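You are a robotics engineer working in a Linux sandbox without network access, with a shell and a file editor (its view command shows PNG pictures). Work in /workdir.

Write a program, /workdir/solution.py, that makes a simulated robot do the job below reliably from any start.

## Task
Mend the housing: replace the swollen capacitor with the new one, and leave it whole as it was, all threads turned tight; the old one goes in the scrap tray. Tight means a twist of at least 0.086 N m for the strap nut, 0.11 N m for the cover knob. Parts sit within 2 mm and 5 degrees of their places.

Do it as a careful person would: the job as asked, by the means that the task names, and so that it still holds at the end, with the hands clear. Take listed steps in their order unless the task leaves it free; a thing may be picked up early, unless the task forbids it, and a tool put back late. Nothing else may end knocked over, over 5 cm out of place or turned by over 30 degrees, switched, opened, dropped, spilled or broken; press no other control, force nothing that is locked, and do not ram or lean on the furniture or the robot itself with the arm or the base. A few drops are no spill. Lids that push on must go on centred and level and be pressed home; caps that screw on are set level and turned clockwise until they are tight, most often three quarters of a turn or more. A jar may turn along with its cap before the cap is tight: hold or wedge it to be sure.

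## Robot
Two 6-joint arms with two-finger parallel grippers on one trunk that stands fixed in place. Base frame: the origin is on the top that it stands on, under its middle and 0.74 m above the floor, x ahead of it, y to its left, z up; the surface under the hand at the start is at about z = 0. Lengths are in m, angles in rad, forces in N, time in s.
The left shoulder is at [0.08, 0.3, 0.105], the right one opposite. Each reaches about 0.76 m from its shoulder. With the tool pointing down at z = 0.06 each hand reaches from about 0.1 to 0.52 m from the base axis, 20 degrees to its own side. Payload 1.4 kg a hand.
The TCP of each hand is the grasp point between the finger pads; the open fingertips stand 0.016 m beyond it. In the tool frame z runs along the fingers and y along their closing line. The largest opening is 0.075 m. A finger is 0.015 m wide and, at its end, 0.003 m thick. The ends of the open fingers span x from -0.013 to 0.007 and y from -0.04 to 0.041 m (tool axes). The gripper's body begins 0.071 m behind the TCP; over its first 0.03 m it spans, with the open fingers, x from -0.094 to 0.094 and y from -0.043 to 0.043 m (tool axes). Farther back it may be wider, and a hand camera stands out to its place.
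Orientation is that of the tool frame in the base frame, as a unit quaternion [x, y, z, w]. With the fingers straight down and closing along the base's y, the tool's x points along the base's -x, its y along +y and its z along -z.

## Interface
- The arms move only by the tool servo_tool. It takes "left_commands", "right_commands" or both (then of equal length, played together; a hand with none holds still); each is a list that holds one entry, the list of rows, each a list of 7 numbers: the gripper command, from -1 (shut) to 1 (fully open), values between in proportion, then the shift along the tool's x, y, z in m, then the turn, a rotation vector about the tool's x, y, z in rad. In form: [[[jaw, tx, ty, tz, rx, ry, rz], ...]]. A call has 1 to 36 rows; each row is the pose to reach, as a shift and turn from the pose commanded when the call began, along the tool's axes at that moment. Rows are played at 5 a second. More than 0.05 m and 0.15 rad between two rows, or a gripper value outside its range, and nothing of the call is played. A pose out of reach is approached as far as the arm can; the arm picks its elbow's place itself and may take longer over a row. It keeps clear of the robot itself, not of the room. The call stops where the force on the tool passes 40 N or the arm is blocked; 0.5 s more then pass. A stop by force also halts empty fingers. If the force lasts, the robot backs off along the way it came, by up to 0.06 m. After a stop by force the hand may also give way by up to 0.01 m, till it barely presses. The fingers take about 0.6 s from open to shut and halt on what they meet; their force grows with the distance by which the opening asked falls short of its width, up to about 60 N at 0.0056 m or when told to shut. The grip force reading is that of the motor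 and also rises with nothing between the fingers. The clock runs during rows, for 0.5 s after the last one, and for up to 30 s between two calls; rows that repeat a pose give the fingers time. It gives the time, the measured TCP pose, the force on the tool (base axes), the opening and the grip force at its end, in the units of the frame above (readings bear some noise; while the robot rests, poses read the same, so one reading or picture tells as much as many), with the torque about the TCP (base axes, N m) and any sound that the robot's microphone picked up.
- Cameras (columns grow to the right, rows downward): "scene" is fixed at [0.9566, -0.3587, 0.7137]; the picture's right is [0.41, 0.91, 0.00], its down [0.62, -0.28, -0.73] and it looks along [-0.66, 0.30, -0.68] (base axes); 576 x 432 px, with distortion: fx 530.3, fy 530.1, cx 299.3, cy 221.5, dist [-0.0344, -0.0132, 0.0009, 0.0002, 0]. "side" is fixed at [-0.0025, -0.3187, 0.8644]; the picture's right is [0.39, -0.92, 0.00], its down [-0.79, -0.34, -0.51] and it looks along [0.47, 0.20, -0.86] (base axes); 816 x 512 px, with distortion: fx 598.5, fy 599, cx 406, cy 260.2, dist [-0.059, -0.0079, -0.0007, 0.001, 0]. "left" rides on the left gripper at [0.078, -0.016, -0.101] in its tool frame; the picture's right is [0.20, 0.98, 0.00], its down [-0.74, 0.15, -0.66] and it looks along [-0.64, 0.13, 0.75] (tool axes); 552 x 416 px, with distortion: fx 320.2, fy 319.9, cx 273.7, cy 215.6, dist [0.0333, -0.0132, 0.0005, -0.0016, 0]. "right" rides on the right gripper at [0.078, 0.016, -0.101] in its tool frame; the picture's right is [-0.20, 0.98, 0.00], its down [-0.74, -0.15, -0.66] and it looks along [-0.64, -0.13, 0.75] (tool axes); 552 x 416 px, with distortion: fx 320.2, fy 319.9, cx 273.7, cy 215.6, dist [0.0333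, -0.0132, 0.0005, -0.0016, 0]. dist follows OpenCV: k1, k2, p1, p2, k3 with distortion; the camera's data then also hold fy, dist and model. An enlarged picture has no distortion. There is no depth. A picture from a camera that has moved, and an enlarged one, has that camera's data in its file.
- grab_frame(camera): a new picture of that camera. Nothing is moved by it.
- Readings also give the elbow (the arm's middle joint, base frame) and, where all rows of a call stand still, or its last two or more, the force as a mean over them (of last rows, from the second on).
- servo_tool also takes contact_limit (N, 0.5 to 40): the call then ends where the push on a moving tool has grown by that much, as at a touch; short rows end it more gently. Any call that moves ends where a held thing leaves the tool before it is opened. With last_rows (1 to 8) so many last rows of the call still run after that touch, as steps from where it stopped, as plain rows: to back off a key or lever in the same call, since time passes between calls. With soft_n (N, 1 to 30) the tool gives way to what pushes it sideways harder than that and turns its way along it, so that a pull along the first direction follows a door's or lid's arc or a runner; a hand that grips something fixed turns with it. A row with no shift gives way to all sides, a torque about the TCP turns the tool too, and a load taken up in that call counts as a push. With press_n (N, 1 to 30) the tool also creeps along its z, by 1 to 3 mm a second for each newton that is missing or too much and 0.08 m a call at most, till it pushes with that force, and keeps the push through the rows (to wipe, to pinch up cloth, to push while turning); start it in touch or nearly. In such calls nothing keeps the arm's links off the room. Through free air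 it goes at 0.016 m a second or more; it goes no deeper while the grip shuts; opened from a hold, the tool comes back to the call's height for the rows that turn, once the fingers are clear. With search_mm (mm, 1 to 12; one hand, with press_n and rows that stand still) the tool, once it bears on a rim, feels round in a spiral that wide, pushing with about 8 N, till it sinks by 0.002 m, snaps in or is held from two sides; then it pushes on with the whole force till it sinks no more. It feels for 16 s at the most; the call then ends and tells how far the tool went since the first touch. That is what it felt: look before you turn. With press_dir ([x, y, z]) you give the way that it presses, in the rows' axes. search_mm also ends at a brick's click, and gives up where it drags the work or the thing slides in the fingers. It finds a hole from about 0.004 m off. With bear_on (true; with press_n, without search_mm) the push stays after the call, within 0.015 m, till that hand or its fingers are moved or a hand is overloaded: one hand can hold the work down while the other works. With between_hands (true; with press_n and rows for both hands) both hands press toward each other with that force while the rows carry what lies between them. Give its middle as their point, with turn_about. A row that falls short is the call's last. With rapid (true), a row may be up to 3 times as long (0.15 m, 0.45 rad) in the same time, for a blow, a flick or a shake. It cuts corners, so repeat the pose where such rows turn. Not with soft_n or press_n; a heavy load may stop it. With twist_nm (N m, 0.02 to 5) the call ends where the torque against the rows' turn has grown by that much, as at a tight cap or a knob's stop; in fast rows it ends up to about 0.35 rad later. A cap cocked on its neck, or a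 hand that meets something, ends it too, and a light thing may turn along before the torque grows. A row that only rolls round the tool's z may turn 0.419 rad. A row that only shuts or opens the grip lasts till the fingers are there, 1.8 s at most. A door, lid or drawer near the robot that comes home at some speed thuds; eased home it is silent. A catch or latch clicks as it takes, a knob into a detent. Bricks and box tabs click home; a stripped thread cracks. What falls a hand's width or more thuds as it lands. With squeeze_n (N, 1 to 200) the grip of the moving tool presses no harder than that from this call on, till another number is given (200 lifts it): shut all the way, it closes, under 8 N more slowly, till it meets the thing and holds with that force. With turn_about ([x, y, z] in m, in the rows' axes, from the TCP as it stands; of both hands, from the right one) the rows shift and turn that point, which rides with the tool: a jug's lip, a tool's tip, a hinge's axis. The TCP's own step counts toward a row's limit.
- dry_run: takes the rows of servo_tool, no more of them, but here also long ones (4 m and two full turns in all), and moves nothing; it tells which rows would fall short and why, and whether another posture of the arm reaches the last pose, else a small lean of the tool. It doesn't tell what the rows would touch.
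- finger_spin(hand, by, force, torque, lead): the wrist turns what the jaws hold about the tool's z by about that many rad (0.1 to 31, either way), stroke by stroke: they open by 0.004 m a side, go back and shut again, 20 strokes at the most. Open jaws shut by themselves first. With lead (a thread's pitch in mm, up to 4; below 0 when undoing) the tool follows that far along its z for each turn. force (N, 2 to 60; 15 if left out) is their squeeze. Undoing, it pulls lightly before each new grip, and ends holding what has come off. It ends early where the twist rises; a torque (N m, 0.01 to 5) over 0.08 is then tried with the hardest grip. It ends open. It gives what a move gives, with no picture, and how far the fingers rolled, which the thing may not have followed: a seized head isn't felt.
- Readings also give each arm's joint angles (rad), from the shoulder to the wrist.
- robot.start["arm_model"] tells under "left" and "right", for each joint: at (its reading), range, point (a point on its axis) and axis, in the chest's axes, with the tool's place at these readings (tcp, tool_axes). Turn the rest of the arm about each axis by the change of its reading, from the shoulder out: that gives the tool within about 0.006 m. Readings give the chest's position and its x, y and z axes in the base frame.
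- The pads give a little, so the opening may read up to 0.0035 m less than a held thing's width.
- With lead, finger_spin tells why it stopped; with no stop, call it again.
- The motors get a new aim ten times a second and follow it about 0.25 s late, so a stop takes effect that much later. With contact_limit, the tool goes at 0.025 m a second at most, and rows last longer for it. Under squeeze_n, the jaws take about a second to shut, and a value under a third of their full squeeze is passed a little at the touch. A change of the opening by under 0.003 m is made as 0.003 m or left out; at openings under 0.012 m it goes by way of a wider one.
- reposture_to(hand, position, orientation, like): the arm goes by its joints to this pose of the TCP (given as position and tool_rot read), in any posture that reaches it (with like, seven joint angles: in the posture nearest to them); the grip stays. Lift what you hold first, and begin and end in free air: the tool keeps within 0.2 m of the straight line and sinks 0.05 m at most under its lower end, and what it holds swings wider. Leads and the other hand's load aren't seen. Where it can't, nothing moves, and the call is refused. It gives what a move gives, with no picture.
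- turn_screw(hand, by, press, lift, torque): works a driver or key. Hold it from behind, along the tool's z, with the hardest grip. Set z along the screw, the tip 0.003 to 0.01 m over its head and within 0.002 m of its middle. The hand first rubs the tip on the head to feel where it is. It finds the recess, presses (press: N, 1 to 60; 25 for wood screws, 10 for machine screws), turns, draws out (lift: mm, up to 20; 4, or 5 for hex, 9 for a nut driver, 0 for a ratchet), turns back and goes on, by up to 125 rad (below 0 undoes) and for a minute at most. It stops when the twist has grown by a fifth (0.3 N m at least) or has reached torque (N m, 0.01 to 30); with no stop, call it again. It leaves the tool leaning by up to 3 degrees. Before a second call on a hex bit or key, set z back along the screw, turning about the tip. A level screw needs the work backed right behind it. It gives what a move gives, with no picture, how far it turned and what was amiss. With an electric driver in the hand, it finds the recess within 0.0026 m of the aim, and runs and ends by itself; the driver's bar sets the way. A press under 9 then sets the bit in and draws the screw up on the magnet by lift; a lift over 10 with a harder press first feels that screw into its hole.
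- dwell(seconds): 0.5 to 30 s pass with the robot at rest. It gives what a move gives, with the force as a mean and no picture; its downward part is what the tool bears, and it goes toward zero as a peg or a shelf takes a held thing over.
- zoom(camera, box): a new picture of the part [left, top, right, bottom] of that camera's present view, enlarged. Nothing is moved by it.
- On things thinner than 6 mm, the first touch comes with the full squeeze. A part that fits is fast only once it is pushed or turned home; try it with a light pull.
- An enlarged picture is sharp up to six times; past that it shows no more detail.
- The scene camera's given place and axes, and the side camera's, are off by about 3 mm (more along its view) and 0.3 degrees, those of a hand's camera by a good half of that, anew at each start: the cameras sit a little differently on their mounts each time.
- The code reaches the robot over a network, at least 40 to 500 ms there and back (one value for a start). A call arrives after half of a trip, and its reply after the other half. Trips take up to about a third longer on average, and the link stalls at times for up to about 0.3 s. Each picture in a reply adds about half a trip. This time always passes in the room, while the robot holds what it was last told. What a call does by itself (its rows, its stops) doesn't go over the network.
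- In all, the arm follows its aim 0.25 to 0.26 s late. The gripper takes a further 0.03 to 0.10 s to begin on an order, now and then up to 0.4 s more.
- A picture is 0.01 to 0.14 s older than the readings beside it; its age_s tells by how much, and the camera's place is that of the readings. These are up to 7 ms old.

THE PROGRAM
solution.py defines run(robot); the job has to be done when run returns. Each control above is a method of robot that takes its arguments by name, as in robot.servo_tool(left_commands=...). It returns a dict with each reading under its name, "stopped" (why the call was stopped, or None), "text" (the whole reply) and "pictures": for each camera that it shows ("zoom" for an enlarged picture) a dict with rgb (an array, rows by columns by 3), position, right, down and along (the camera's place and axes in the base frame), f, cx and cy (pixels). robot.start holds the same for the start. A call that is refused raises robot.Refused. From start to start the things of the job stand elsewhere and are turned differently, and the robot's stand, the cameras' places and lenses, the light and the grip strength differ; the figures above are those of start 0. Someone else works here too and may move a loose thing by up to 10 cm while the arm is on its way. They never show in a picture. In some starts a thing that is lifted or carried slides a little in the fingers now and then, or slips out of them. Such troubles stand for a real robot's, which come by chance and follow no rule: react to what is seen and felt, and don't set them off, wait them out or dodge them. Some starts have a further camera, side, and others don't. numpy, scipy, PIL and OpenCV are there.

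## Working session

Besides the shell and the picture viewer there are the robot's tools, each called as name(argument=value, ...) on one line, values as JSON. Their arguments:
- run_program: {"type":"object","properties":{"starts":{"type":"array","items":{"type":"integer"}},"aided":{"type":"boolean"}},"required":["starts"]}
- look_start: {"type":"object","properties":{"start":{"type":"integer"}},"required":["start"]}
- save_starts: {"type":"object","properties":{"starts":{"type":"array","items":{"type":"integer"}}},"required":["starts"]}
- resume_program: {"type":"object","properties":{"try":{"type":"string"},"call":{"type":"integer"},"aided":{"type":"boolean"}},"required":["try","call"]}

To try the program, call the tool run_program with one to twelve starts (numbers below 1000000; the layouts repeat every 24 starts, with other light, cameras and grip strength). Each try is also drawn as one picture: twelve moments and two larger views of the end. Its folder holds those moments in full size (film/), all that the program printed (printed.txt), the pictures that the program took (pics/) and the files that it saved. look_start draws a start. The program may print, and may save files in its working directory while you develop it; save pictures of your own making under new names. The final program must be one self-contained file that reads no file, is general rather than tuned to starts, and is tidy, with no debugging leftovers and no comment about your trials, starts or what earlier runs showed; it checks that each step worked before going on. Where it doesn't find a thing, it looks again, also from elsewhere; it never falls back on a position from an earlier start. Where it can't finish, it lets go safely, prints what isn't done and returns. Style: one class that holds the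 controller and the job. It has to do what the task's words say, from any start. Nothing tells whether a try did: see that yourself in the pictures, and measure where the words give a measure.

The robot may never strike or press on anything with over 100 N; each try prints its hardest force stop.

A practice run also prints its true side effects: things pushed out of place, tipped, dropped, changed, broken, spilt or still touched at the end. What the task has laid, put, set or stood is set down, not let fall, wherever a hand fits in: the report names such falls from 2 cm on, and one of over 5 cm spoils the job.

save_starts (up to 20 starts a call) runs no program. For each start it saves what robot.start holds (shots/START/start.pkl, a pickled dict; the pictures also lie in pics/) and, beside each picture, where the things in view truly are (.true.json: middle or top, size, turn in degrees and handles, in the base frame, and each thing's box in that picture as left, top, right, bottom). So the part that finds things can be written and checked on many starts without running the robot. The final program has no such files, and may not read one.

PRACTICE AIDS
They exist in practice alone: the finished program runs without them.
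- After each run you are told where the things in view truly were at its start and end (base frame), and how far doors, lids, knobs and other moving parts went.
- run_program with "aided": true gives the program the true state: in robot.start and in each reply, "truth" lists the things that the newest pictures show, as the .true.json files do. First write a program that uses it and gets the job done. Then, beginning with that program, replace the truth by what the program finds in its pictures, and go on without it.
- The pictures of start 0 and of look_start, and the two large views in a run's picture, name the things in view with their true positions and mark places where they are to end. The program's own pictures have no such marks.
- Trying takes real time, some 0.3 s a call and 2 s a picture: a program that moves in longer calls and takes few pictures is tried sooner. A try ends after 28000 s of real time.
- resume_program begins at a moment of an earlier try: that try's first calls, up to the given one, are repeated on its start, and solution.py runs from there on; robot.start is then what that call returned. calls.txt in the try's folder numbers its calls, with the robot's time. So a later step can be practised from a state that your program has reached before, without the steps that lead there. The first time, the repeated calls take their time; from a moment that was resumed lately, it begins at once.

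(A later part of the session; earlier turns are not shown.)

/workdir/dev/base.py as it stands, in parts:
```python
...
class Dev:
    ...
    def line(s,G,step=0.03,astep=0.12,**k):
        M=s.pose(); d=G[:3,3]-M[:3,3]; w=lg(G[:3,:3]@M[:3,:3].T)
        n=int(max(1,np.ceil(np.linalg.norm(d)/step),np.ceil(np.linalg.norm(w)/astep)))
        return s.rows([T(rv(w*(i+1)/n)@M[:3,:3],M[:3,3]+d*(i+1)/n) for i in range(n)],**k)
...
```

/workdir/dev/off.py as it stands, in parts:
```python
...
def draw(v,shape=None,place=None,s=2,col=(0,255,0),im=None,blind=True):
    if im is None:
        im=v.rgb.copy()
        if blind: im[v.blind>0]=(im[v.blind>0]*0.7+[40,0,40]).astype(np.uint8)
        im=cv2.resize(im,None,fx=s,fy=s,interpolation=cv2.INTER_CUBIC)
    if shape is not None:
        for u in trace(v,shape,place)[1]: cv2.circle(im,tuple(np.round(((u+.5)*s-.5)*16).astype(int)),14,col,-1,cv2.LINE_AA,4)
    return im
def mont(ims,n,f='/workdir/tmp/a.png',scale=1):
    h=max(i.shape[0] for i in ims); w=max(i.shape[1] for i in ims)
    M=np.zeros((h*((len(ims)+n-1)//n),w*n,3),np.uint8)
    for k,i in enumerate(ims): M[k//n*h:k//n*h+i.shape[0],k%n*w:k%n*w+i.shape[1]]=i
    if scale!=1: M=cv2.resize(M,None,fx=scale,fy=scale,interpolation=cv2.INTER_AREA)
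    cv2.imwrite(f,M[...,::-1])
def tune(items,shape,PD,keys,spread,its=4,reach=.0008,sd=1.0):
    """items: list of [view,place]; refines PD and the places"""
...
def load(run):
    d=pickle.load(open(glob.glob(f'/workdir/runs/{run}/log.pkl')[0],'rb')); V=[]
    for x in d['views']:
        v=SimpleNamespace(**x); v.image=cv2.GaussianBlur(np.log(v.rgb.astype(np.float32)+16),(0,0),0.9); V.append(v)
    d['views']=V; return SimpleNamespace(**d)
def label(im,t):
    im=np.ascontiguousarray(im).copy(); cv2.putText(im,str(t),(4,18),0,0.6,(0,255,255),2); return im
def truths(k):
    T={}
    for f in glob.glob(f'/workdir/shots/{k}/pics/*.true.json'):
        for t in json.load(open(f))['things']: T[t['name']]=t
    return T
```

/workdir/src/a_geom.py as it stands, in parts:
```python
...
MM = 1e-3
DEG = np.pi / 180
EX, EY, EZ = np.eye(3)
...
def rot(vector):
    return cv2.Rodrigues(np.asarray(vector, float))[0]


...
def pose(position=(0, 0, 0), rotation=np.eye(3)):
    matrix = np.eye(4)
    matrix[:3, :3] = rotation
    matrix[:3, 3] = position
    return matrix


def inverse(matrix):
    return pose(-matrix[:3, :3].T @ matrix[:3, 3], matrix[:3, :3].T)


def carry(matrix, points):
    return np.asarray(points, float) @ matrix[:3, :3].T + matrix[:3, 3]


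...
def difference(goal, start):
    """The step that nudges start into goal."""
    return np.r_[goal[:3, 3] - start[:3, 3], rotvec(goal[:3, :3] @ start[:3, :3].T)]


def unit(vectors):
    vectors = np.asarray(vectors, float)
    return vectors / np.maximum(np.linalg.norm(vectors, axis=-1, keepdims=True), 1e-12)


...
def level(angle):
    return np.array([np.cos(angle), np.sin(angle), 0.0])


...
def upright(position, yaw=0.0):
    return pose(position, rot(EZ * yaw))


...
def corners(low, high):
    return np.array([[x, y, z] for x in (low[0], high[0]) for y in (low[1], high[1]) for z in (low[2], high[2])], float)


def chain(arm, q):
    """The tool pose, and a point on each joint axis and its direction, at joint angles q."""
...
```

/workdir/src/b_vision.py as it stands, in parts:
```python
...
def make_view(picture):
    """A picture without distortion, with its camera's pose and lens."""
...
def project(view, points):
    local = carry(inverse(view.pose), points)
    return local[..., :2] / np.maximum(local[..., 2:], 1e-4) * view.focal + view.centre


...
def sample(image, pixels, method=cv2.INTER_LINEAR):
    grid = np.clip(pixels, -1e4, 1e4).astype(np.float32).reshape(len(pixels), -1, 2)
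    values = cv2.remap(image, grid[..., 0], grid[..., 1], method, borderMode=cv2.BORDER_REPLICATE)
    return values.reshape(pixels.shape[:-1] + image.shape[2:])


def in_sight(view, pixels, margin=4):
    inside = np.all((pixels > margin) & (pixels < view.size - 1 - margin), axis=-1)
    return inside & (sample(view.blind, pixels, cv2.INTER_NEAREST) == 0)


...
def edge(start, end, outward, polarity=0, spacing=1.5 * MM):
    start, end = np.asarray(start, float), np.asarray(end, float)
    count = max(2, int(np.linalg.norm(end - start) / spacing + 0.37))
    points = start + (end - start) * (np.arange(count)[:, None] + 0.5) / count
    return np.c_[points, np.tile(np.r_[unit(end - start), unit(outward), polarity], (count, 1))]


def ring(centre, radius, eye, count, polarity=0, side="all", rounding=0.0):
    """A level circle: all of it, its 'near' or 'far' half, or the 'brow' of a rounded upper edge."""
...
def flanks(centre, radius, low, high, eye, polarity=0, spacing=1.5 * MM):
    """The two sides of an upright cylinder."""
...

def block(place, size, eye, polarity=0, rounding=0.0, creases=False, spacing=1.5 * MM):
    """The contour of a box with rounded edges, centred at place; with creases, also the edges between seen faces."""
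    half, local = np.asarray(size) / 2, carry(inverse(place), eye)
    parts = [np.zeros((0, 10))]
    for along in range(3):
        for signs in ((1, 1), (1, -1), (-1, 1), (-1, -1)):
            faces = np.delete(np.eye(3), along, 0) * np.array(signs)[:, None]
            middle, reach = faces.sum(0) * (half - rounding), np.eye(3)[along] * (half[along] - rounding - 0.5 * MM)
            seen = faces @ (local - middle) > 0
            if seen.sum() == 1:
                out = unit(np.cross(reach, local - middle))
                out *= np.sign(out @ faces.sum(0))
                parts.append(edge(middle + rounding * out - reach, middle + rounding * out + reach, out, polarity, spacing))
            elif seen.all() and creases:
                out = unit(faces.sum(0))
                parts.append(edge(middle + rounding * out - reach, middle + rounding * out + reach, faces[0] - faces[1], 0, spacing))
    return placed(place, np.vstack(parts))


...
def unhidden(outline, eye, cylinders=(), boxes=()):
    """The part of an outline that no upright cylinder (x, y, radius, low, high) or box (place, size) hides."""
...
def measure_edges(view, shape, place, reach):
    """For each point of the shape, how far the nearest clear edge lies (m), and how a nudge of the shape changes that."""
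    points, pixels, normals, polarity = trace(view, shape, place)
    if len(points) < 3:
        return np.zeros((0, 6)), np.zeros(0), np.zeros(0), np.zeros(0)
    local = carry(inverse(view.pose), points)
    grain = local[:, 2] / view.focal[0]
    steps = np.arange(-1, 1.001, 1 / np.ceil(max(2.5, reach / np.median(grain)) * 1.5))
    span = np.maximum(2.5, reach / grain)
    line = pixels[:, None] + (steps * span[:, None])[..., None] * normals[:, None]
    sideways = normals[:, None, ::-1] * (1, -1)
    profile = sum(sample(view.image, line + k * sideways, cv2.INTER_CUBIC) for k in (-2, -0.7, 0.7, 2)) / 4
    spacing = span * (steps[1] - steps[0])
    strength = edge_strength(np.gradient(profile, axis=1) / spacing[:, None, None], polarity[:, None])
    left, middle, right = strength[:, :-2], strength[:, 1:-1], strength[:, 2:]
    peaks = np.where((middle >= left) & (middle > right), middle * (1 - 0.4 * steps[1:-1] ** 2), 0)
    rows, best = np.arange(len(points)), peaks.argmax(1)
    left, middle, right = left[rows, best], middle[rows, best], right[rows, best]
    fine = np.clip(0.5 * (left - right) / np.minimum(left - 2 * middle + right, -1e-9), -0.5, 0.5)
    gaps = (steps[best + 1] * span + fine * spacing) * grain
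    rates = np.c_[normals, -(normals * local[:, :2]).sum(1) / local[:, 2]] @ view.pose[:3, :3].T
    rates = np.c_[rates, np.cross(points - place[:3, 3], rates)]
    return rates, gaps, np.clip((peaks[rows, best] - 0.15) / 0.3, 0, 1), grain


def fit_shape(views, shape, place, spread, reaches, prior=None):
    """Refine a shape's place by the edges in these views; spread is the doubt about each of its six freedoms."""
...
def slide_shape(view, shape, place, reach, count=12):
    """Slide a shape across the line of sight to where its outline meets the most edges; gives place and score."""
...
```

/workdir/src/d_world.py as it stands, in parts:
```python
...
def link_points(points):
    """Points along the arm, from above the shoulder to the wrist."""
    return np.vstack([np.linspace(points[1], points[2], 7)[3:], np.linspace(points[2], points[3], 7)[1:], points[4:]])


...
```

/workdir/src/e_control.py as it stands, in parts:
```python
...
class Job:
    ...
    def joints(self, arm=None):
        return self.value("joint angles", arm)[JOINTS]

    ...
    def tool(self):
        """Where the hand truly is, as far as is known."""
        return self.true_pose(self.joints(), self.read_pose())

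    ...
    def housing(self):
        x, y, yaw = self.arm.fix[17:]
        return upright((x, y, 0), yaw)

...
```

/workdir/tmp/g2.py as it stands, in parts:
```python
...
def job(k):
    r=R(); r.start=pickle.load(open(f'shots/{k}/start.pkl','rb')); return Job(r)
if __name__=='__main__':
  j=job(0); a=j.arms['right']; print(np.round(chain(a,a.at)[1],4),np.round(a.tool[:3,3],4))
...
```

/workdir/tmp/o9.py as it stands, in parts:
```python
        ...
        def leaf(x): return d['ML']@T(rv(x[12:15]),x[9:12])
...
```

View /workdir/tmp/a.png

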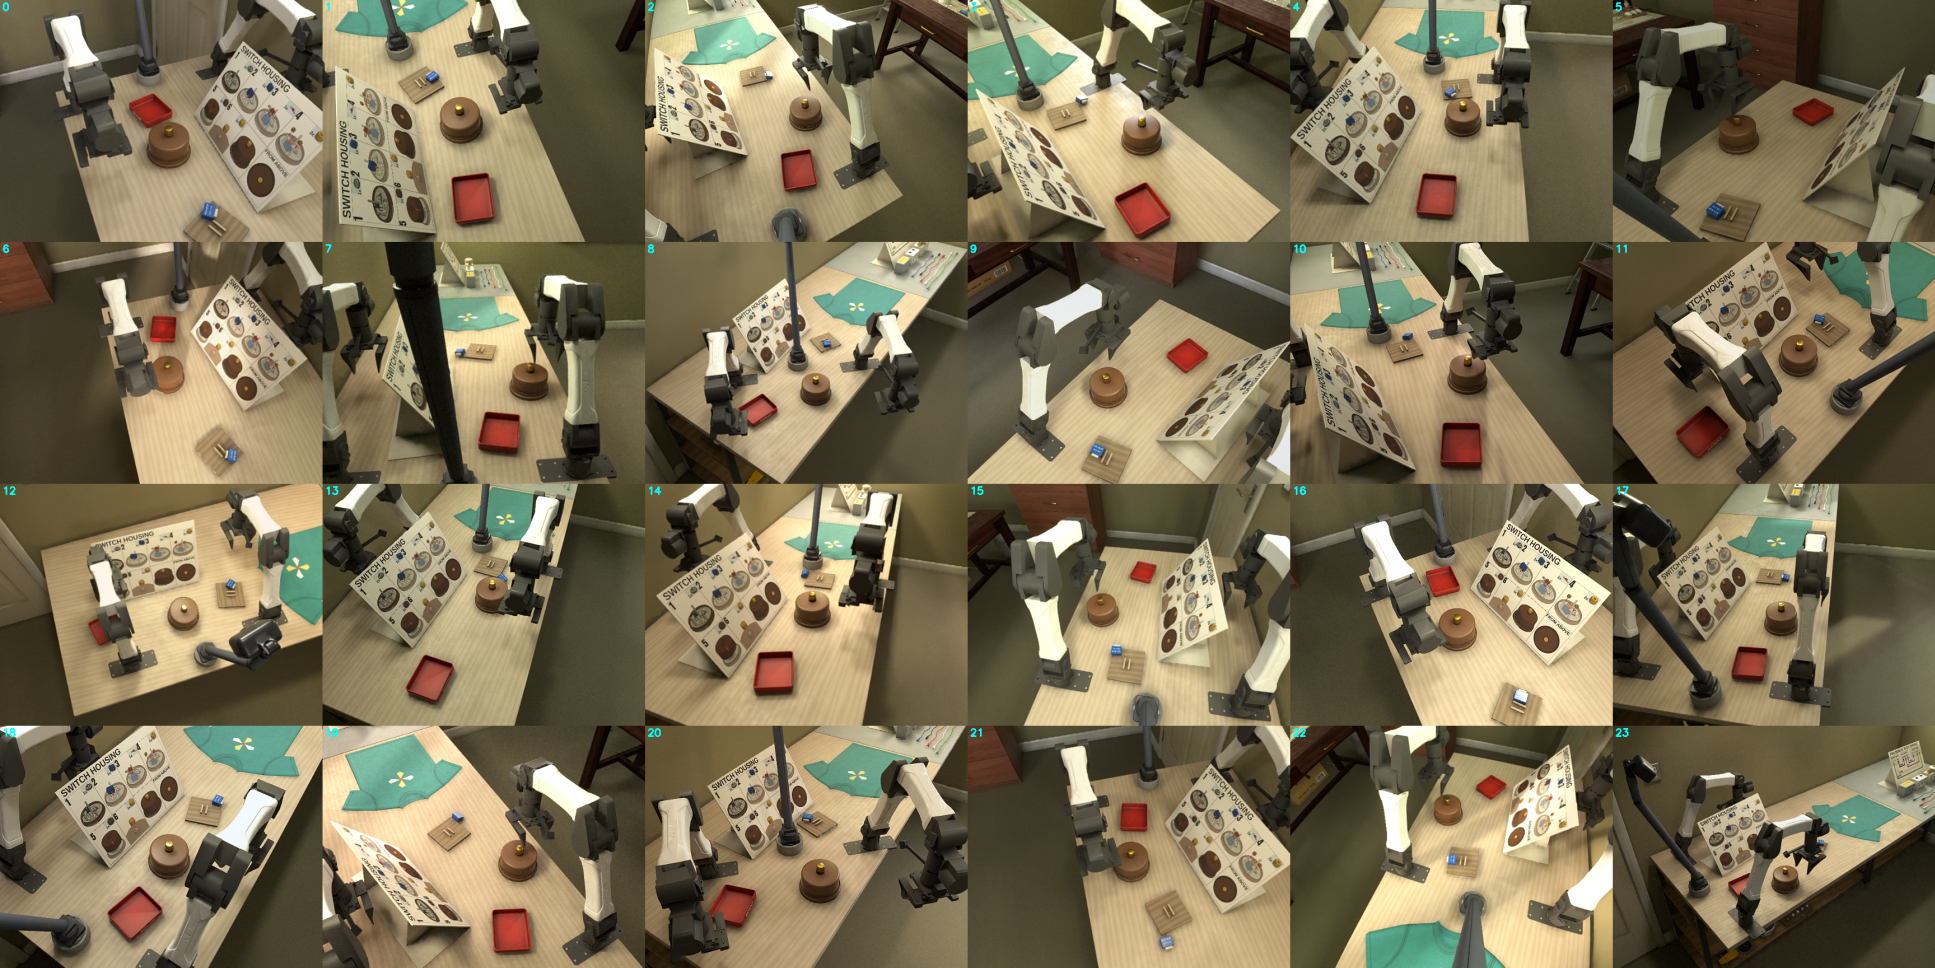

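```bash
cd /workdir && cat > tmp/k1.py <<'E'
exec(open('dev/off.py').read())
import matplotlib
E
python3 tmp/k1.py 2>&1 | tail -1
cat > tmp/k1.py <<'E'
exec(open('dev/off.py').read())
def col(v,P):
    u=project(v,P); ok=in_sight(v,u)
    if ok.sum()<3: return None
    c=sample(v.image,u[ok]); return np.c_[c[:,0]-c[:,1],c[:,2]-c[:,1],c.mean(1)]
g=np.stack(np.meshgrid(np.linspace(-1,1,7),np.linspace(-1,1,7),[0]),-1).reshape(-1,3)
R={}
for k in range(64):
    s=pickle.load(open(f'shots/{k}/start.pkl','rb')); T=truths(k)
    for cam in('scene','side'):
        v=make_view(s['pictures'][cam]); P=lambda n:upright(np.r_[T[n]['centre'][:2],0],T[n]['yaw']*DEG)
        H=P('brown switch housing')
        tab=np.median(col(v,H[:3,3]+np.array([level(a)*r for a in np.arange(0,6.28,.1) for r in(.1,.13)])),0)
        R.setdefault('table',[]).append(tab)
        def add(n,X):
            c=col(v,X)
            if c is not None: R.setdefault(n,[]).append(np.median(c,0)-tab)
        add('cover',carry(H,g*.035+[0,0,.07])); add('knob',carry(H,g*.005+[0,0,.1])); add('tray',carry(P('scrap tray'),g*.04+[0,0,.015])); add('cap',T['new capacitor']['centre']+g*.008)
        if 'spares board' in T: add('board',carry(P('spares board'),g*.05+[0,0,.011]))
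        if 'switch housing leaflet' in T:
            L=P('switch housing leaflet'); x=np.linspace(-.19,.19,30)
            add('paper',carry(L,np.c_[x,0*x-.0965+.008,0*x+.013]))
for n,a in R.items():
    print(n); print(np.percentile(np.array(a),[0,5,25,50,75,95,100],axis=0).T)
E
python3 tmp/k1.py; cat tmp/w3.py | head -40; python3 -c "
import pickle;print(pickle.load(open('/workdir/tmp/leaf.pkl','rb')).__class__)"
```

```text
ModuleNotFoundError: No module named 'matplotlib'
table
[[ 0.07  0.08  0.1   0.11  0.13  0.16  0.19]
 [-0.33 -0.29 -0.27 -0.25 -0.24 -0.22 -0.2 ]
 [ 4.64  4.83  5.07  5.16  5.23  5.33  5.44]]
cover
[[ 0.05  0.12  0.14  0.18  0.21  0.22  0.24]
 [-0.19 -0.18 -0.16 -0.11 -0.07 -0.04 -0.01]
 [-0.68 -0.64 -0.57 -0.47 -0.39 -0.23 -0.05]]
knob
[[-0.06 -0.01  0.08  0.11  0.15  0.26  0.31]
 [-0.92 -0.84 -0.64 -0.57 -0.49 -0.21  0.09]
 [-1.35 -1.07 -0.72 -0.52 -0.33  0.06  0.18]]
tray
[[-0.08 -0.05  0.5   0.66  1.01  1.04  1.06]
 [-0.07 -0.03 -0.    0.06  0.08  0.1   0.12]
 [-1.36 -1.18 -0.88 -0.61 -0.45 -0.32  0.05]]
cap
[[-0.67 -0.54 -0.44 -0.34 -0.2  -0.05  0.08]
 [-0.01  0.08  0.35  0.51  0.57  0.63  0.67]
 [-1.3  -0.95 -0.49 -0.33 -0.19  0.23  0.35]]
board
[[-0.07 -0.04  0.04  0.04  0.05  0.06  0.08]
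 [-0.09 -0.07 -0.06 -0.05 -0.04  0.08  0.11]
 [-1.44 -0.92 -0.27 -0.21 -0.15  0.03  0.47]]
paper
[[-0.14 -0.06 -0.04 -0.03 -0.02 -0.01  0.07]
 [-0.01  0.02  0.05  0.06  0.07  0.1   0.22]
 [-1.12 -0.41 -0.13 -0.02  0.06  0.37  0.51]]
exec(open('dev/off.py').read())
for run in ('013_start17','013_start4'):
    d=pickle.load(open(f'runs/{run}/fine.pkl','rb')); arm=d['arm']; L=d['L']
    for l in L:
        t,P,A=chain(arm,l['q']); l['J']=Jm=jacobian(t[:3,3],P,A); l['E']=difference(l['aim'],l['read']); l['s']=np.linalg.solve(Jm,l['E'])*1000
    print(run)
    for i,l in enumerate(L):
        if l['tag']=='big': print('dq',(np.linalg.solve(l['J'],difference(l['aim'],L[i-1]['aim']))*1000).round(0),'s0',l['s'].round(0),'s1',L[i+1]['s'].round(0),'s4',L[i+4]['s'].round(0))
    for tag in('bigwait','small','dither','ditherwait'):
        X=np.array([l['E'] for l in L if l['tag']==tag])*1000; S=np.array([l['s'] for l in L if l['tag']==tag]); print(tag,X.mean(0)[:3],X.std(0)[:3],S.mean(0).round(1),S.min(0).round(0),S.max(0).round(0))
for i,l in enumerate(L[40:]):
    if l['tag']!='backwait': print('%-10s'%l['tag'],'aim',((l['aim']-L[0]['aim'])[:3,3]*1000).round(1),'read',((l['read']-L[0]['aim'])[:3,3]*1000).round(1),'s',l['s'].round(0),(l['J'].T@np.r_[l['F'],l['T']]).round(1))
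<class 'dict'>
```

```bash
cd /workdir && cat > tmp/k2.py <<'E'
exec(open('dev/off.py').read())
ims=[]
for k in (0,2,5,7,8,12,13,22,23):
    s=pickle.load(open(f'shots/{k}/start.pkl','rb')); ims.append(label(s['pictures']['side']['rgb'],k)); print(k,np.round(s['pictures']['side']['position'],2))
mont(ims,3,scale=.62)
E
python3 tmp/k2.py
```

```text
0 [-0.   -0.32  0.86]
2 [1.08 0.07 0.68]
5 [-0.67  0.88  1.09]
7 [ 1.16 -0.39  0.49]
8 [-0.15  0.6   0.85]
12 [-0.49 -0.7   0.91]
13 [1.55 0.25 1.36]
22 [-0.08 -0.31  0.78]
23 [-0.27 -0.16  0.71]
```

View /workdir/tmp/a.png

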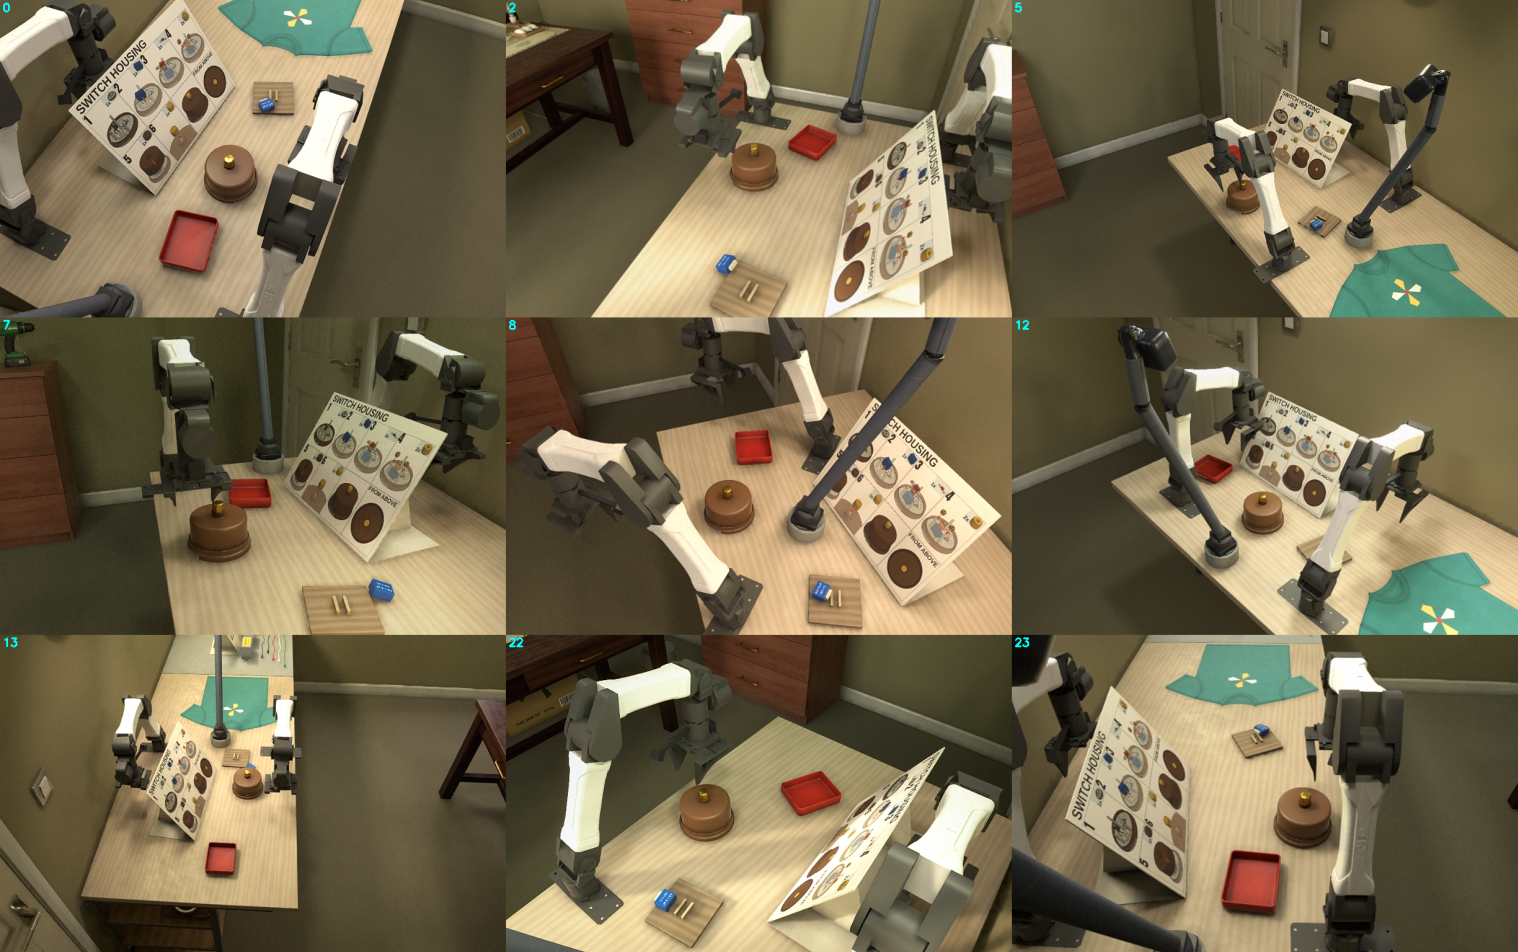

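```bash
cd /workdir && cat > tmp/k3.py <<'E'
exec(open('tmp/g2.py').read().split("if __name__")[0])
acc=[]
X,Y=np.meshgrid(np.arange(-.23,.23,.001),np.arange(.32,-.02,-.001))
for k in range(64):
    s=pickle.load(open(f'shots/{k}/start.pkl','rb')); T=truths(k)
    if 'switch housing leaflet' not in T: continue
    t=T['switch housing leaflet']; L=upright(np.r_[t['centre'][:2],0],t['yaw']*DEG)@pose((0,-.0965,0.002),rot(EX*60*DEG))
    for cam in('scene','side'):
        v=make_view(s['pictures'][cam]); acc.append(sample(v.rgb,project(v,carry(L,np.stack([X,Y,0*X],-1)))))
M=np.median(acc,0).astype(np.uint8); M=cv2.resize(M,None,fx=1.5,fy=1.5)
for x in range(-200,201,50): cv2.putText(M,str(x),(int((x+230)*1.5)-10,12),0,.4,(0,0,255)); cv2.line(M,(int((x+230)*1.5),14),(int((x+230)*1.5),24),(0,0,255))
for y in range(0,301,50): cv2.putText(M,str(y),(0,int((320-y)*1.5)),0,.4,(0,0,255)); cv2.line(M,(0,int((320-y)*1.5)),(28,int((320-y)*1.5)),(0,0,255))
ims=[M]
for k in (12,8,5):
    j=job(k); v=make_view(j.robot.start['pictures']['side']); im=v.rgb.copy()
    for z in np.arange(0.05,.7,.05):
        p=np.array([-(z-.05)*.42,0,z]); u=project(v,p); cv2.circle(im,tuple(u.astype(int)),int(.025*v.focal[0]/np.linalg.norm(p-v.pose[:3,3])),(0,255,0),1)
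    for a in j.arms.values():
        t,P,A=chain(a,j.joints(a))
        for p in np.r_[link_points(P),P[:2]]: cv2.circle(im,tuple(project(v,p).astype(int)),int(.045*v.focal[0]/np.linalg.norm(p-v.pose[:3,3])),(0,255,255),1)
        b=np.r_[P[0,:2],0]; cv2.polylines(im,[project(v,b+np.array([[-.04,-.1,0],[.04,-.1,0],[.04,.1,0],[-.04,.1,0]])).astype(np.int32)],True,(255,0,0))
    ims.append(im[:,60:750])
print(chain(a,j.joints(a))[1].round(3))
mont(ims,2)
E
python3 tmp/k3.py
```

```text
[[ 0.06 -0.3   0.06]
 [ 0.08 -0.3   0.1 ]
 [ 0.2  -0.3   0.34]
 [ 0.45 -0.3   0.36]
 [ 0.48 -0.3   0.29]
 [ 0.44 -0.3   0.25]]
```

View /workdir/tmp/a.png

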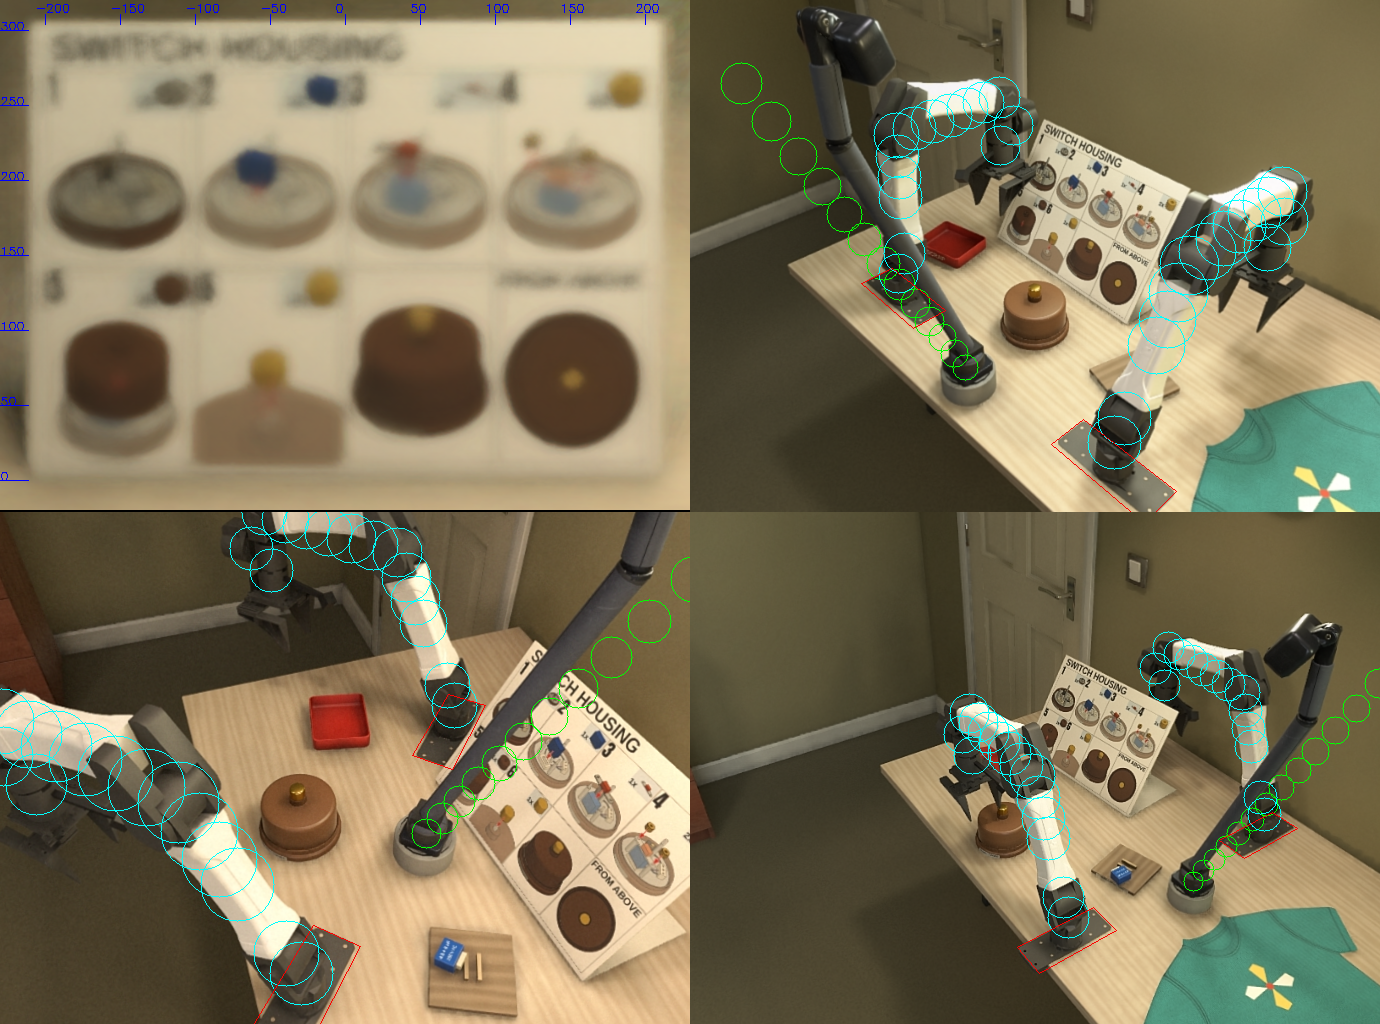

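```bash
cd /workdir && cat > tmp/k4.py <<'E'
exec(open('dev/off.py').read())
ims=[]
for run,ids in (('015_start16',(5,6,7,8,11,12)),('022_start16',None),('023_start16',None)):
    d=load(run); print(run,[(v.n,v.tag) for v in d.views])
    if ids is None: ids=[2,3,4,5] if run[2]=='2' else [2,3,4,5,7,8]
    ims+=[label(d.views[i].rgb,f'{run[:3]} {i}') for i in ids]
mont(ims,4,scale=.6)
E
python3 tmp/k4.py
```

```text
015_start16 [(0, ''), (1, 'calib'), (2, 'calib'), (3, 'calib'), (4, 'calib'), (5, 'knob'), (6, 'knob'), (7, 'knob'), (8, 'knob'), (9, 'cover'), (10, 'cover'), (11, 'cover'), (12, 'cover'), (13, 'cover'), (14, 'in'), (15, 'in'), (16, 'in'), (17, 'in'), (18, 'in'), (19, 'in'), (20, 'in'), (21, 'in'), (22, 'in')]
022_start16 [(0, 'park'), (1, 'park'), (2, 'nut'), (3, 'nut'), (4, 'nut'), (5, 'nut'), (6, 'nut'), (7, 'park'), (8, 'park'), (9, 'strap'), (10, 'strap'), (11, 'strap'), (12, 'strap'), (13, 'strap'), (14, 'strap'), (15, 'strap'), (16, 'strap'), (17, 'strap'), (18, 'strap')]
023_start16 [(0, 'strap'), (1, 'strap'), (2, 'strap'), (3, 'strap'), (4, 'strap'), (5, 'strap'), (6, 'strap'), (7, 'strap'), (8, 'cap'), (9, 'cap'), (10, 'cap'), (11, 'cap'), (12, 'cap'), (13, 'cap'), (14, 'cap'), (15, 'cap'), (16, 'empty'), (17, 'socket'), (18, 'empty'), (19, 'socket'), (20, 'empty'), (21, 'socket'), (22, 'empty'), (23, 'socket'), (24, 'empty'), (25, 'socket')]
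```

View /workdir/tmp/a.png

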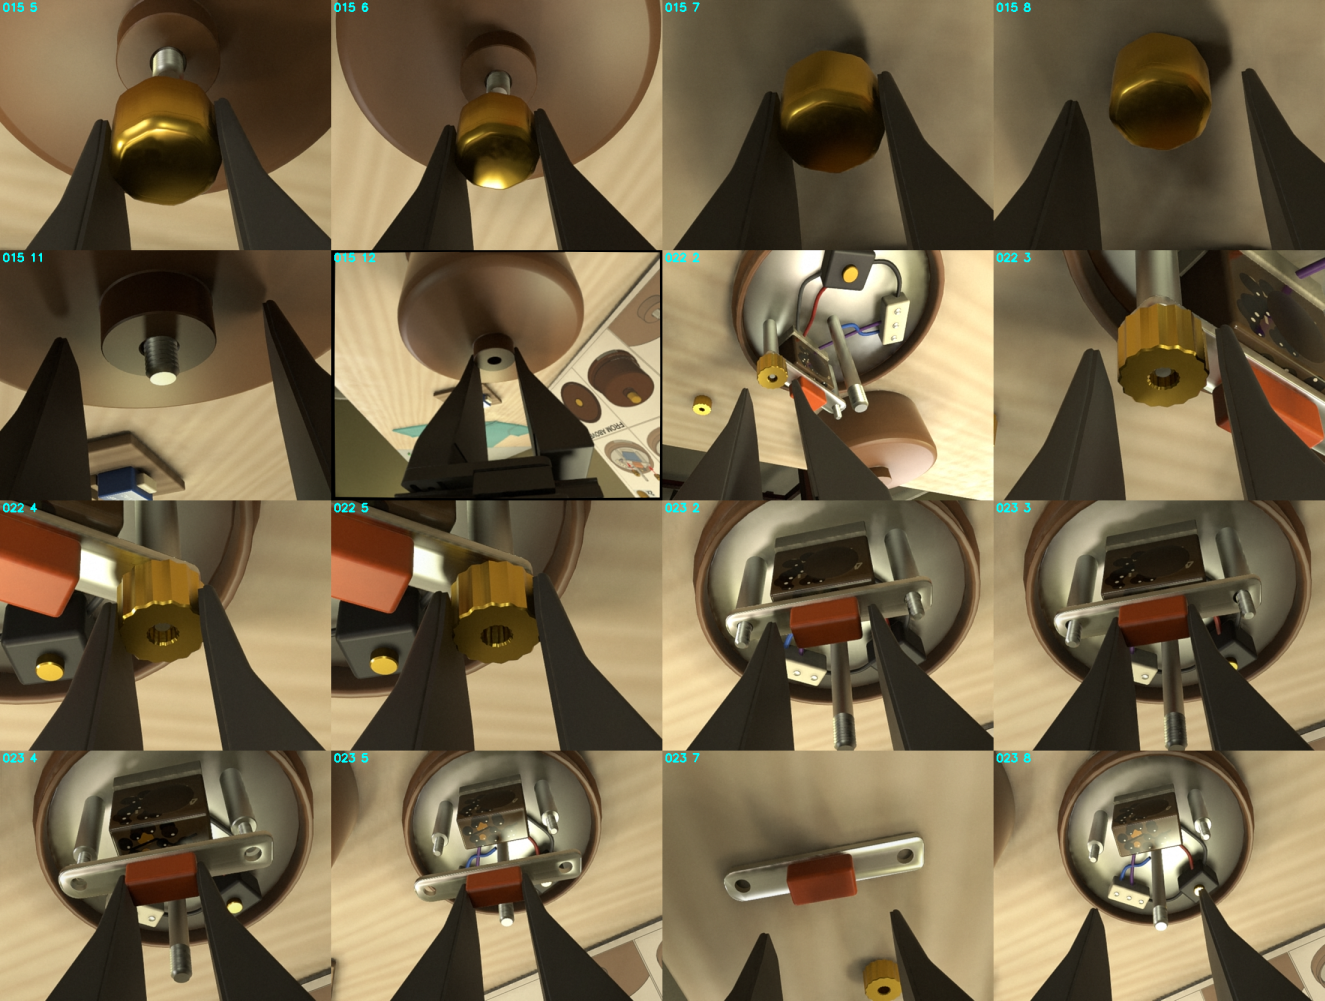

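```bash
cd /workdir && cat runs/024_start16/printed.txt | cut -c1-200 | head -24; cat runs/025_start16/printed.txt | cut -c1-200 | head -30; python3 - <<'E'
import re
s=open('src/b_vision.py').read()
s=s.replace('''def block(place, size''','''def barrel(radius, low, high, eye, count, rounding=0.0):
    """An upright cylinder whose upper edge may be rounded."""
    parts = [flanks(np.zeros(3), radius, low + 0.5 * MM, high - rounding - 0.5 * MM, eye, 0, MM)]
    for height, up, soft in ((low, -1, 0.0), (high, 1, rounding)):
        rim = ring(EZ * (height - up * soft), radius - soft, eye, count)
        sight = unit(eye - rim[:, :3])
        side, end = (sight * rim[:, 6:9]).sum(1) > 0, up * sight[:, 2] > 0
        out = unit(np.cross(rim[:, 3:6], sight))
        rim[:, 6:9] = out * np.where((out * (rim[:, 6:9] + up * EZ)).sum(1) < 0, -1, 1)[:, None]
        rim[:, :3] += soft * rim[:, 6:9]
        parts.append(rim[side != end if soft else side | end])
    return np.vstack(parts)


def oblong(centre, length, width, corner, spacing=MM):
    """The straight sides of a level rectangle, short of its corners."""
    sides = [(sign * across * breadth / 2, along * (span / 2 - corner))
             for along, across, span, breadth in ((EX, EY, length, width), (EY, EX, width, length)) for sign in (1, -1)]
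    return np.vstack([edge(centre + out - reach, centre + out + reach, out, 0, spacing) for out, reach in sides])


def block(place, size''')
s=s.rstrip('\n')+'''


# Ranges of log(red / green), log(blue / green) and log brightness, all relative to the table's wood.
WOOD = np.array([0.11, -0.25])
COLOURS = {"wood": ((-0.045, 0.07), (-0.1, 0.07), (-0.45, 0.6)), "board": ((0.015, 0.1), (-0.13, -0.01), (-0.7, 0.1)),
           "brown": ((0.1, 0.35), (-0.27, 0.06), (-1.4, 0.1)), "brass": ((-0.2, 0.5), (-3, -0.28), (-3, 1)),
           "red": ((0.38, 3), (-0.7, 0.3), (-3, 1)), "blue": ((-3, -0.1), (0.3, 3), (-3, 1)),
           "soot": ((-0.2, 0.35), (-0.3, 0.3), (-3, -0.8))}


def tint(view, colour):
    """Which pixels have this colour."""
    if not hasattr(view, "tones"):
        tones = np.dstack([view.image[..., ::2] - view.image[..., 1:2], view.image.mean(-1)])
        wood = tones[(np.abs(tones[..., :2] - WOOD) < (0.08, 0.1)).all(-1) & (tones[..., 2] > 4.3)]
        wood = wood[wood[:, 2] >= np.percentile(wood[:, 2], 40)] if len(wood) > 5000 else np.array([[*WOOD, 5.1]])
        view.tones = tones - np.median(wood, axis=0)
    low, high = np.array(COLOURS[colour]).T
    return ((view.tones > low) & (view.tones < high)).all(-1).astype(np.float32)


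def spot_values(view, values, points, offsets):
    """The values at these offsets (m) across the line of sight from each point; 0 where they are not seen."""
    depth = carry(inverse(view.pose), points)[:, 2].clip(0.01)
    pixels = project(view, points)[:, None] + offsets * (view.focal[0] / depth)[:, None, None]
    seen = in_sight(view, pixels, 1) & (depth > 0.05)[:, None]
    return sample(values, pixels) * seen


def blob_scores(view, colour, points, inner, outer):
    """How well a patch of this colour, between the two radii in size, fits round each point."""
    circle = np.array([level(angle)[:2] for angle in np.arange(12) * np.pi / 6])
    offsets = np.vstack([circle[::2] * 0.45 * inner, circle * inner, circle * outer])
    values = cv2.blur(tint(view, colour), (3, 3)) - 0.15
    parts = np.array_split(points, len(points) // 20000 + 1)
    return np.concatenate([spot_values(view, values, part, offsets) @ np.r_[[1 / 18] * 18, [-1 / 12] * 12] for part in parts])


def peaks(points, scores, apart, least, count):
    """The indices of the best scores whose points lie this far apart."""
    scores, found = scores.copy(), []
    while len(found) < count and scores.max() > least:
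        found.append(scores.argmax())
        scores[np.linalg.norm(points[:, :2] - points[found[-1], :2], axis=1) < apart] = -np.inf
    return found


def lattice(centre, reach, step):
    steps = np.arange(-reach, reach + step / 2, step)
    return np.stack(np.meshgrid(steps + centre[0], steps + centre[1], [0.0], indexing="ij"), -1).reshape(-1, 3)


def pattern_scores(view, marks, weights, points, yaws):
    """How well a pattern of dark and light marks fits the view, at each of these points and turns."""
    if not hasattr(view, "ink"):
        grey = view.image.mean(-1)
        paper = cv2.morphologyEx(grey, cv2.MORPH_CLOSE, np.ones((71, 71), np.uint8))
        view.ink = cv2.GaussianBlur(np.where(paper > np.percentile(grey, 90) - 0.7, ((paper - grey) / 0.8).clip(0, 1), 0.4) - 0.4, (0, 0), 2)
        view.ink = (view.ink * (view.blind == 0)).astype(np.float32)
    to_camera = inverse(view.pose)
    origins = carry(to_camera, points).astype(np.float32)
    scores = []
    for yaw in yaws:
        local = origins[:, None] + (marks @ (to_camera[:3, :3] @ rot(EZ * yaw)).T).astype(np.float32)
        pixels = local[..., :2] / local[..., 2:].clip(1e-3) * view.focal.astype(np.float32) + view.centre.astype(np.float32)
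        scores.append(cv2.remap(view.ink, pixels.clip(-1e4, 1e4), None, cv2.INTER_LINEAR) @ weights)
    return np.array(scores).T
'''
s=s.replace("peaks = np.where(","crests = np.where(").replace("peaks.argmax(1)","crests.argmax(1)").replace("peaks[rows, best]","crests[rows, best]")
open('src/b_vision.py','w').write(s)
E
cat > tmp/k5.py <<'E'
exec(open('dev/off.py').read())
OP=dict(r=12.2,h=18.,ro=3.6)
def sh(eye): return barrel(OP['r']*MM,0,OP['h']*MM,eye,48,OP['ro']*MM)
d=load('015_start16'); I=[]
for k,z in ((5,None),(6,None),(7,0),(8,0)):
    v=d.views[k]; P=upright(v.tool[:3,3]-[0,0,.02]); p,_=slide_shape(v,sh,P,.005); f=fit_shape([v],sh,p,np.r_[[.002]*3,.02,.02,.001],np.array([2,1,1])*MM,P); I.append([v,f.place]); print(round(f.support,2),difference(f.place,P)*1e3)
tune(I,sh,OP,['h','ro'],np.r_[[.001]*3,.01,.01,.001],its=4,reach=.0012,sd=1)
ims=[draw(v,sh,p,1) for v,p in I[::2]]
OP=dict(r=8.55,h=12.01,rh=2.9)
def sh(eye): return np.vstack([barrel(OP['r']*MM,0,OP['h']*MM,eye,40),ring(EZ*OP['h']*MM,OP['rh']*MM,eye,16)])
d=load('022_start16'); I=[]
for k in (0,1,3,4,5,6,7,8):
    v=d.views[k]; P=upright(carry(v.tool,[0,0,.012])-[0,0,.0099]); 
    if k in(1,8): P[2,3]=0
    if k==0: P=upright(v.tool[:3,3]-[0,0,.02])
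    p,_=slide_shape(v,sh,P,.012,24); f=fit_shape([v],sh,p,np.r_[[.002]*3,.02,.02,.001],np.array([2,1,1])*MM,P); I.append([v,f.place]); print(round(f.support,2),difference(f.place,P)*1e3)
tune(I,sh,OP,['h','rh'],np.r_[[.001]*3,.01,.01,.001],its=4,reach=.0008,sd=1)
ims+=[draw(v,sh,p,1) for v,p in I[1:7:3]]
OP=dict(r=14.01,h=72.01,rh=5.,rs=64.9,zs=10.9)
def sh(eye):
    P={k:v*MM for k,v in OP.items()}
    o=unhidden(np.vstack([ring(EZ*53.13*MM,55.19*MM,eye,150,1,"brow",7*MM),ring(EZ*P['zs'],P['rs'],eye,150,1,"near")]),eye,[(0,0,.0145,.06,.073)])
    return np.vstack([o,barrel(P['r'],.06,P['h'],eye,48),ring(EZ*P['h'],P['rh'],eye,24,1)])
d=load('015_start16'); I=[]
for k in (9,10,11,12,13):
    v=d.views[k]; P=upright(v.housing[:3,3]+[0,0,.016]) if k<12 else upright(v.tool[:3,3]-[0,0,.0795])
    p,_=slide_shape(v,sh,P,.005); f=fit_shape([v],sh,p,np.r_[[.002]*3,.03,.03,.001],np.array([3,2,1,1])*MM,P); I.append([v,f.place]); print(round(f.support,2),difference(f.place,P)*1e3)
tune(I,sh,OP,['h','rh','r'],np.r_[[.001]*3,.01,.01,.001],its=4,reach=.0012,sd=1)
ims+=[draw(v,sh,p,1) for v,p in I[0:4:3]]
mont(ims,3,scale=.85)
E
python3 tmp/k5.py
```

```text
over 0 0 plain t 752.6 p [  0.63 -32.97  69.  ] F [1.3, 0.7, -0.2] Tq [0.0, -0.03, 0.02] gap 0.0372 30.6  
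   truth swollen capacitor ([0.367, -0.167, 0.046], -18.0, 0)
 down t 754.3 p [  0.54 -33.63  65.02] F [2.1, 1.8, 6.0] Tq [0.05, 0.05, -0.03] gap 0.0372 31.2  
 push t 756.7 p [  0.34 -33.61  62.33] F [0.8, 0.8, 11.4] Tq [0.04, 0.07, -0.01] gap 0.0372 30.9  
   truth swollen capacitor ([0.367, -0.168, 0.04], -18.0, 1)
   truth brown switch housing ([0.376, -0.138, 0.049], -18.0, 0)
 out t 758.5 p [  0.16 -33.17  80.27] F [-0.5, -0.3, -1.7] Tq [-0.01, -0.01, -0.01] gap 0.0372 30.4  
over 1.2 0 plain t 761.2 p [  1.3  -33.27  68.58] F [-1.2, -0.3, -1.4] Tq [0.0, -0.01, -0.02] gap 0.0372 30.9  
   truth swollen capacitor ([0.367, -0.167, 0.045], -18.0, 0)
 down t 762.9 p [  1.29 -33.63  65.9 ] F [1.3, 2.1, 5.7] Tq [-0.01, 0.05, -0.03] gap 0.0372 30.6  
 push t 765.3 p [  0.82 -34.04  64.12] F [0.9, 1.2, 12.8] Tq [-0.02, 0.03, 0.01] gap 0.0372 30.7  
   truth swollen capacitor ([0.367, -0.168, 0.042], -18.0, 1)
   truth brown switch housing ([0.376, -0.138, 0.049], -18.0, 0)
 out t 767.1 p [  1.74 -32.86  79.9 ] F [-1.5, 0.1, -2.4] Tq [0.06, -0.04, 0.01] gap 0.0372 31.0  
over 0 1.2 plain t 770.6 p [ -0.33 -31.97  69.08] F [-0.3, -0.8, 0.9] Tq [-0.05, 0.02, 0.02] gap 0.0372 30.9  
   truth swollen capacitor ([0.366, -0.165, 0.046], -18.0, 0)
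 down t 772.3 p [ -0.61 -32.    66.1 ] F [-0.8, -0.8, 6.7] Tq [0.11, 0.09, -0.04] gap 0.0372 31.1  
 push t 774.9 p [ -0.84 -32.47  65.69] F [1.1, 1.9, 12.4] Tq [0.05, 0.19, 0.0] gap 0.0372 31.0  
   truth swollen capacitor ([0.366, -0.166, 0.044], -18.0, 1)
   truth brown switch housing ([0.376, -0.138, 0.049], -18.0, 0)
 out t 776.5 p [  1.84 -30.34  79.47] F [-1.0, -0.7, -1.3] Tq [0.01, -0.04, 0.02] gap 0.0372 31.0  
over 0 -2 search t 780.0 p [  1.18 -35.61  69.41] F [-1.6, -1.2, -1.0] Tq [0.0, 0.0, -0.02] gap 0.0372 31.2  
   truth swollen capacitor ([0.366, -0.169, 0.046], -18.0, 0)
 search t 797.7 p [  2.42 -33.45  65.61] F [0.7, 1.5, 9.5] Tq [0.0, 0.03, 0.02] gap 0.0372 30.1  ['the right tool went since the first touch: [0.0004, -0.0001, -0.0001]']
1.0 [ 0.44 -0.12  1.42 -1.84 -2.94 -0.  ]
0.97 [ 0.15 -0.31  0.86 -3.82  1.2   0.  ]
1.0 [-0.11 -0.24  1.25 -0.38  1.79  0.  ]
0.88 [-1.75 -1.16 -5.67  2.38 -4.29  0.  ]
median gap 0.154 {'h': 17.89, 'ro': 3.63}
median gap 0.146 {'h': 17.85, 'ro': 3.73}
median gap 0.141 {'h': 17.81, 'ro': 3.8}
median gap 0.136 {'h': 17.75, 'ro': 3.84}
sd {'h': 0.51, 'ro': 0.76}
0.92 [ 0.12 -0.08  0.08 -0.22  7.88 -0.  ]
0.96 [-4.53 -1.34  0.41 23.96 -5.47 -0.03]
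0.92 [-0.88  2.33  0.42  9.08  5.17  0.01]
0.91 [ 0.54 -1.34 -0.75 -4.63 -4.46  0.  ]
0.94 [ 0.15 -0.18  1.71  0.37 -2.97 -0.  ]
0.9 [ 0.17 -0.81 -0.93 -9.95 -4.69 -0.  ]
0.96 [ -1.27   0.02  -0.37 -10.71   2.89  -0.  ]
0.87 [ -8.43  -1.22  -0.29  -2.59 -10.03  -0.  ]
median gap 0.152 {'h': 11.97, 'rh': 2.9}
median gap 0.152 {'h': 11.93, 'rh': 2.9}
median gap 0.144 {'h': 11.89, 'rh': 2.89}
median gap 0.143 {'h': 11.85, 'rh': 2.89}
sd {'h': 0.08, 'rh': 0.04}
0.93 [-1.47 -0.77 -0.18 -0.62  2.54 -0.  ]
0.87 [-0.74 -0.63  0.79  0.68  2.41  0.  ]
0.87 [-0.83 -0.98  0.76 -2.58 10.24  0.  ]
0.94 [-1.64 -0.75 -0.1  -5.96 10.8  -0.  ]
0.91 [-0.89 -0.56 -0.19 -3.51  2.4   0.  ]
median gap 0.110 {'h': 71.85, 'rh': 4.93, 'r': 14.04}
median gap 0.100 {'h': 71.78, 'rh': 4.9, 'r': 14.06}
median gap 0.093 {'h': 71.75, 'rh': 4.87, 'r': 14.07}
median gap 0.094 {'h': 71.73, 'rh': 4.85, 'r': 14.07}
sd {'h': 0.07, 'rh': 0.05, 'r': 0.04}
```

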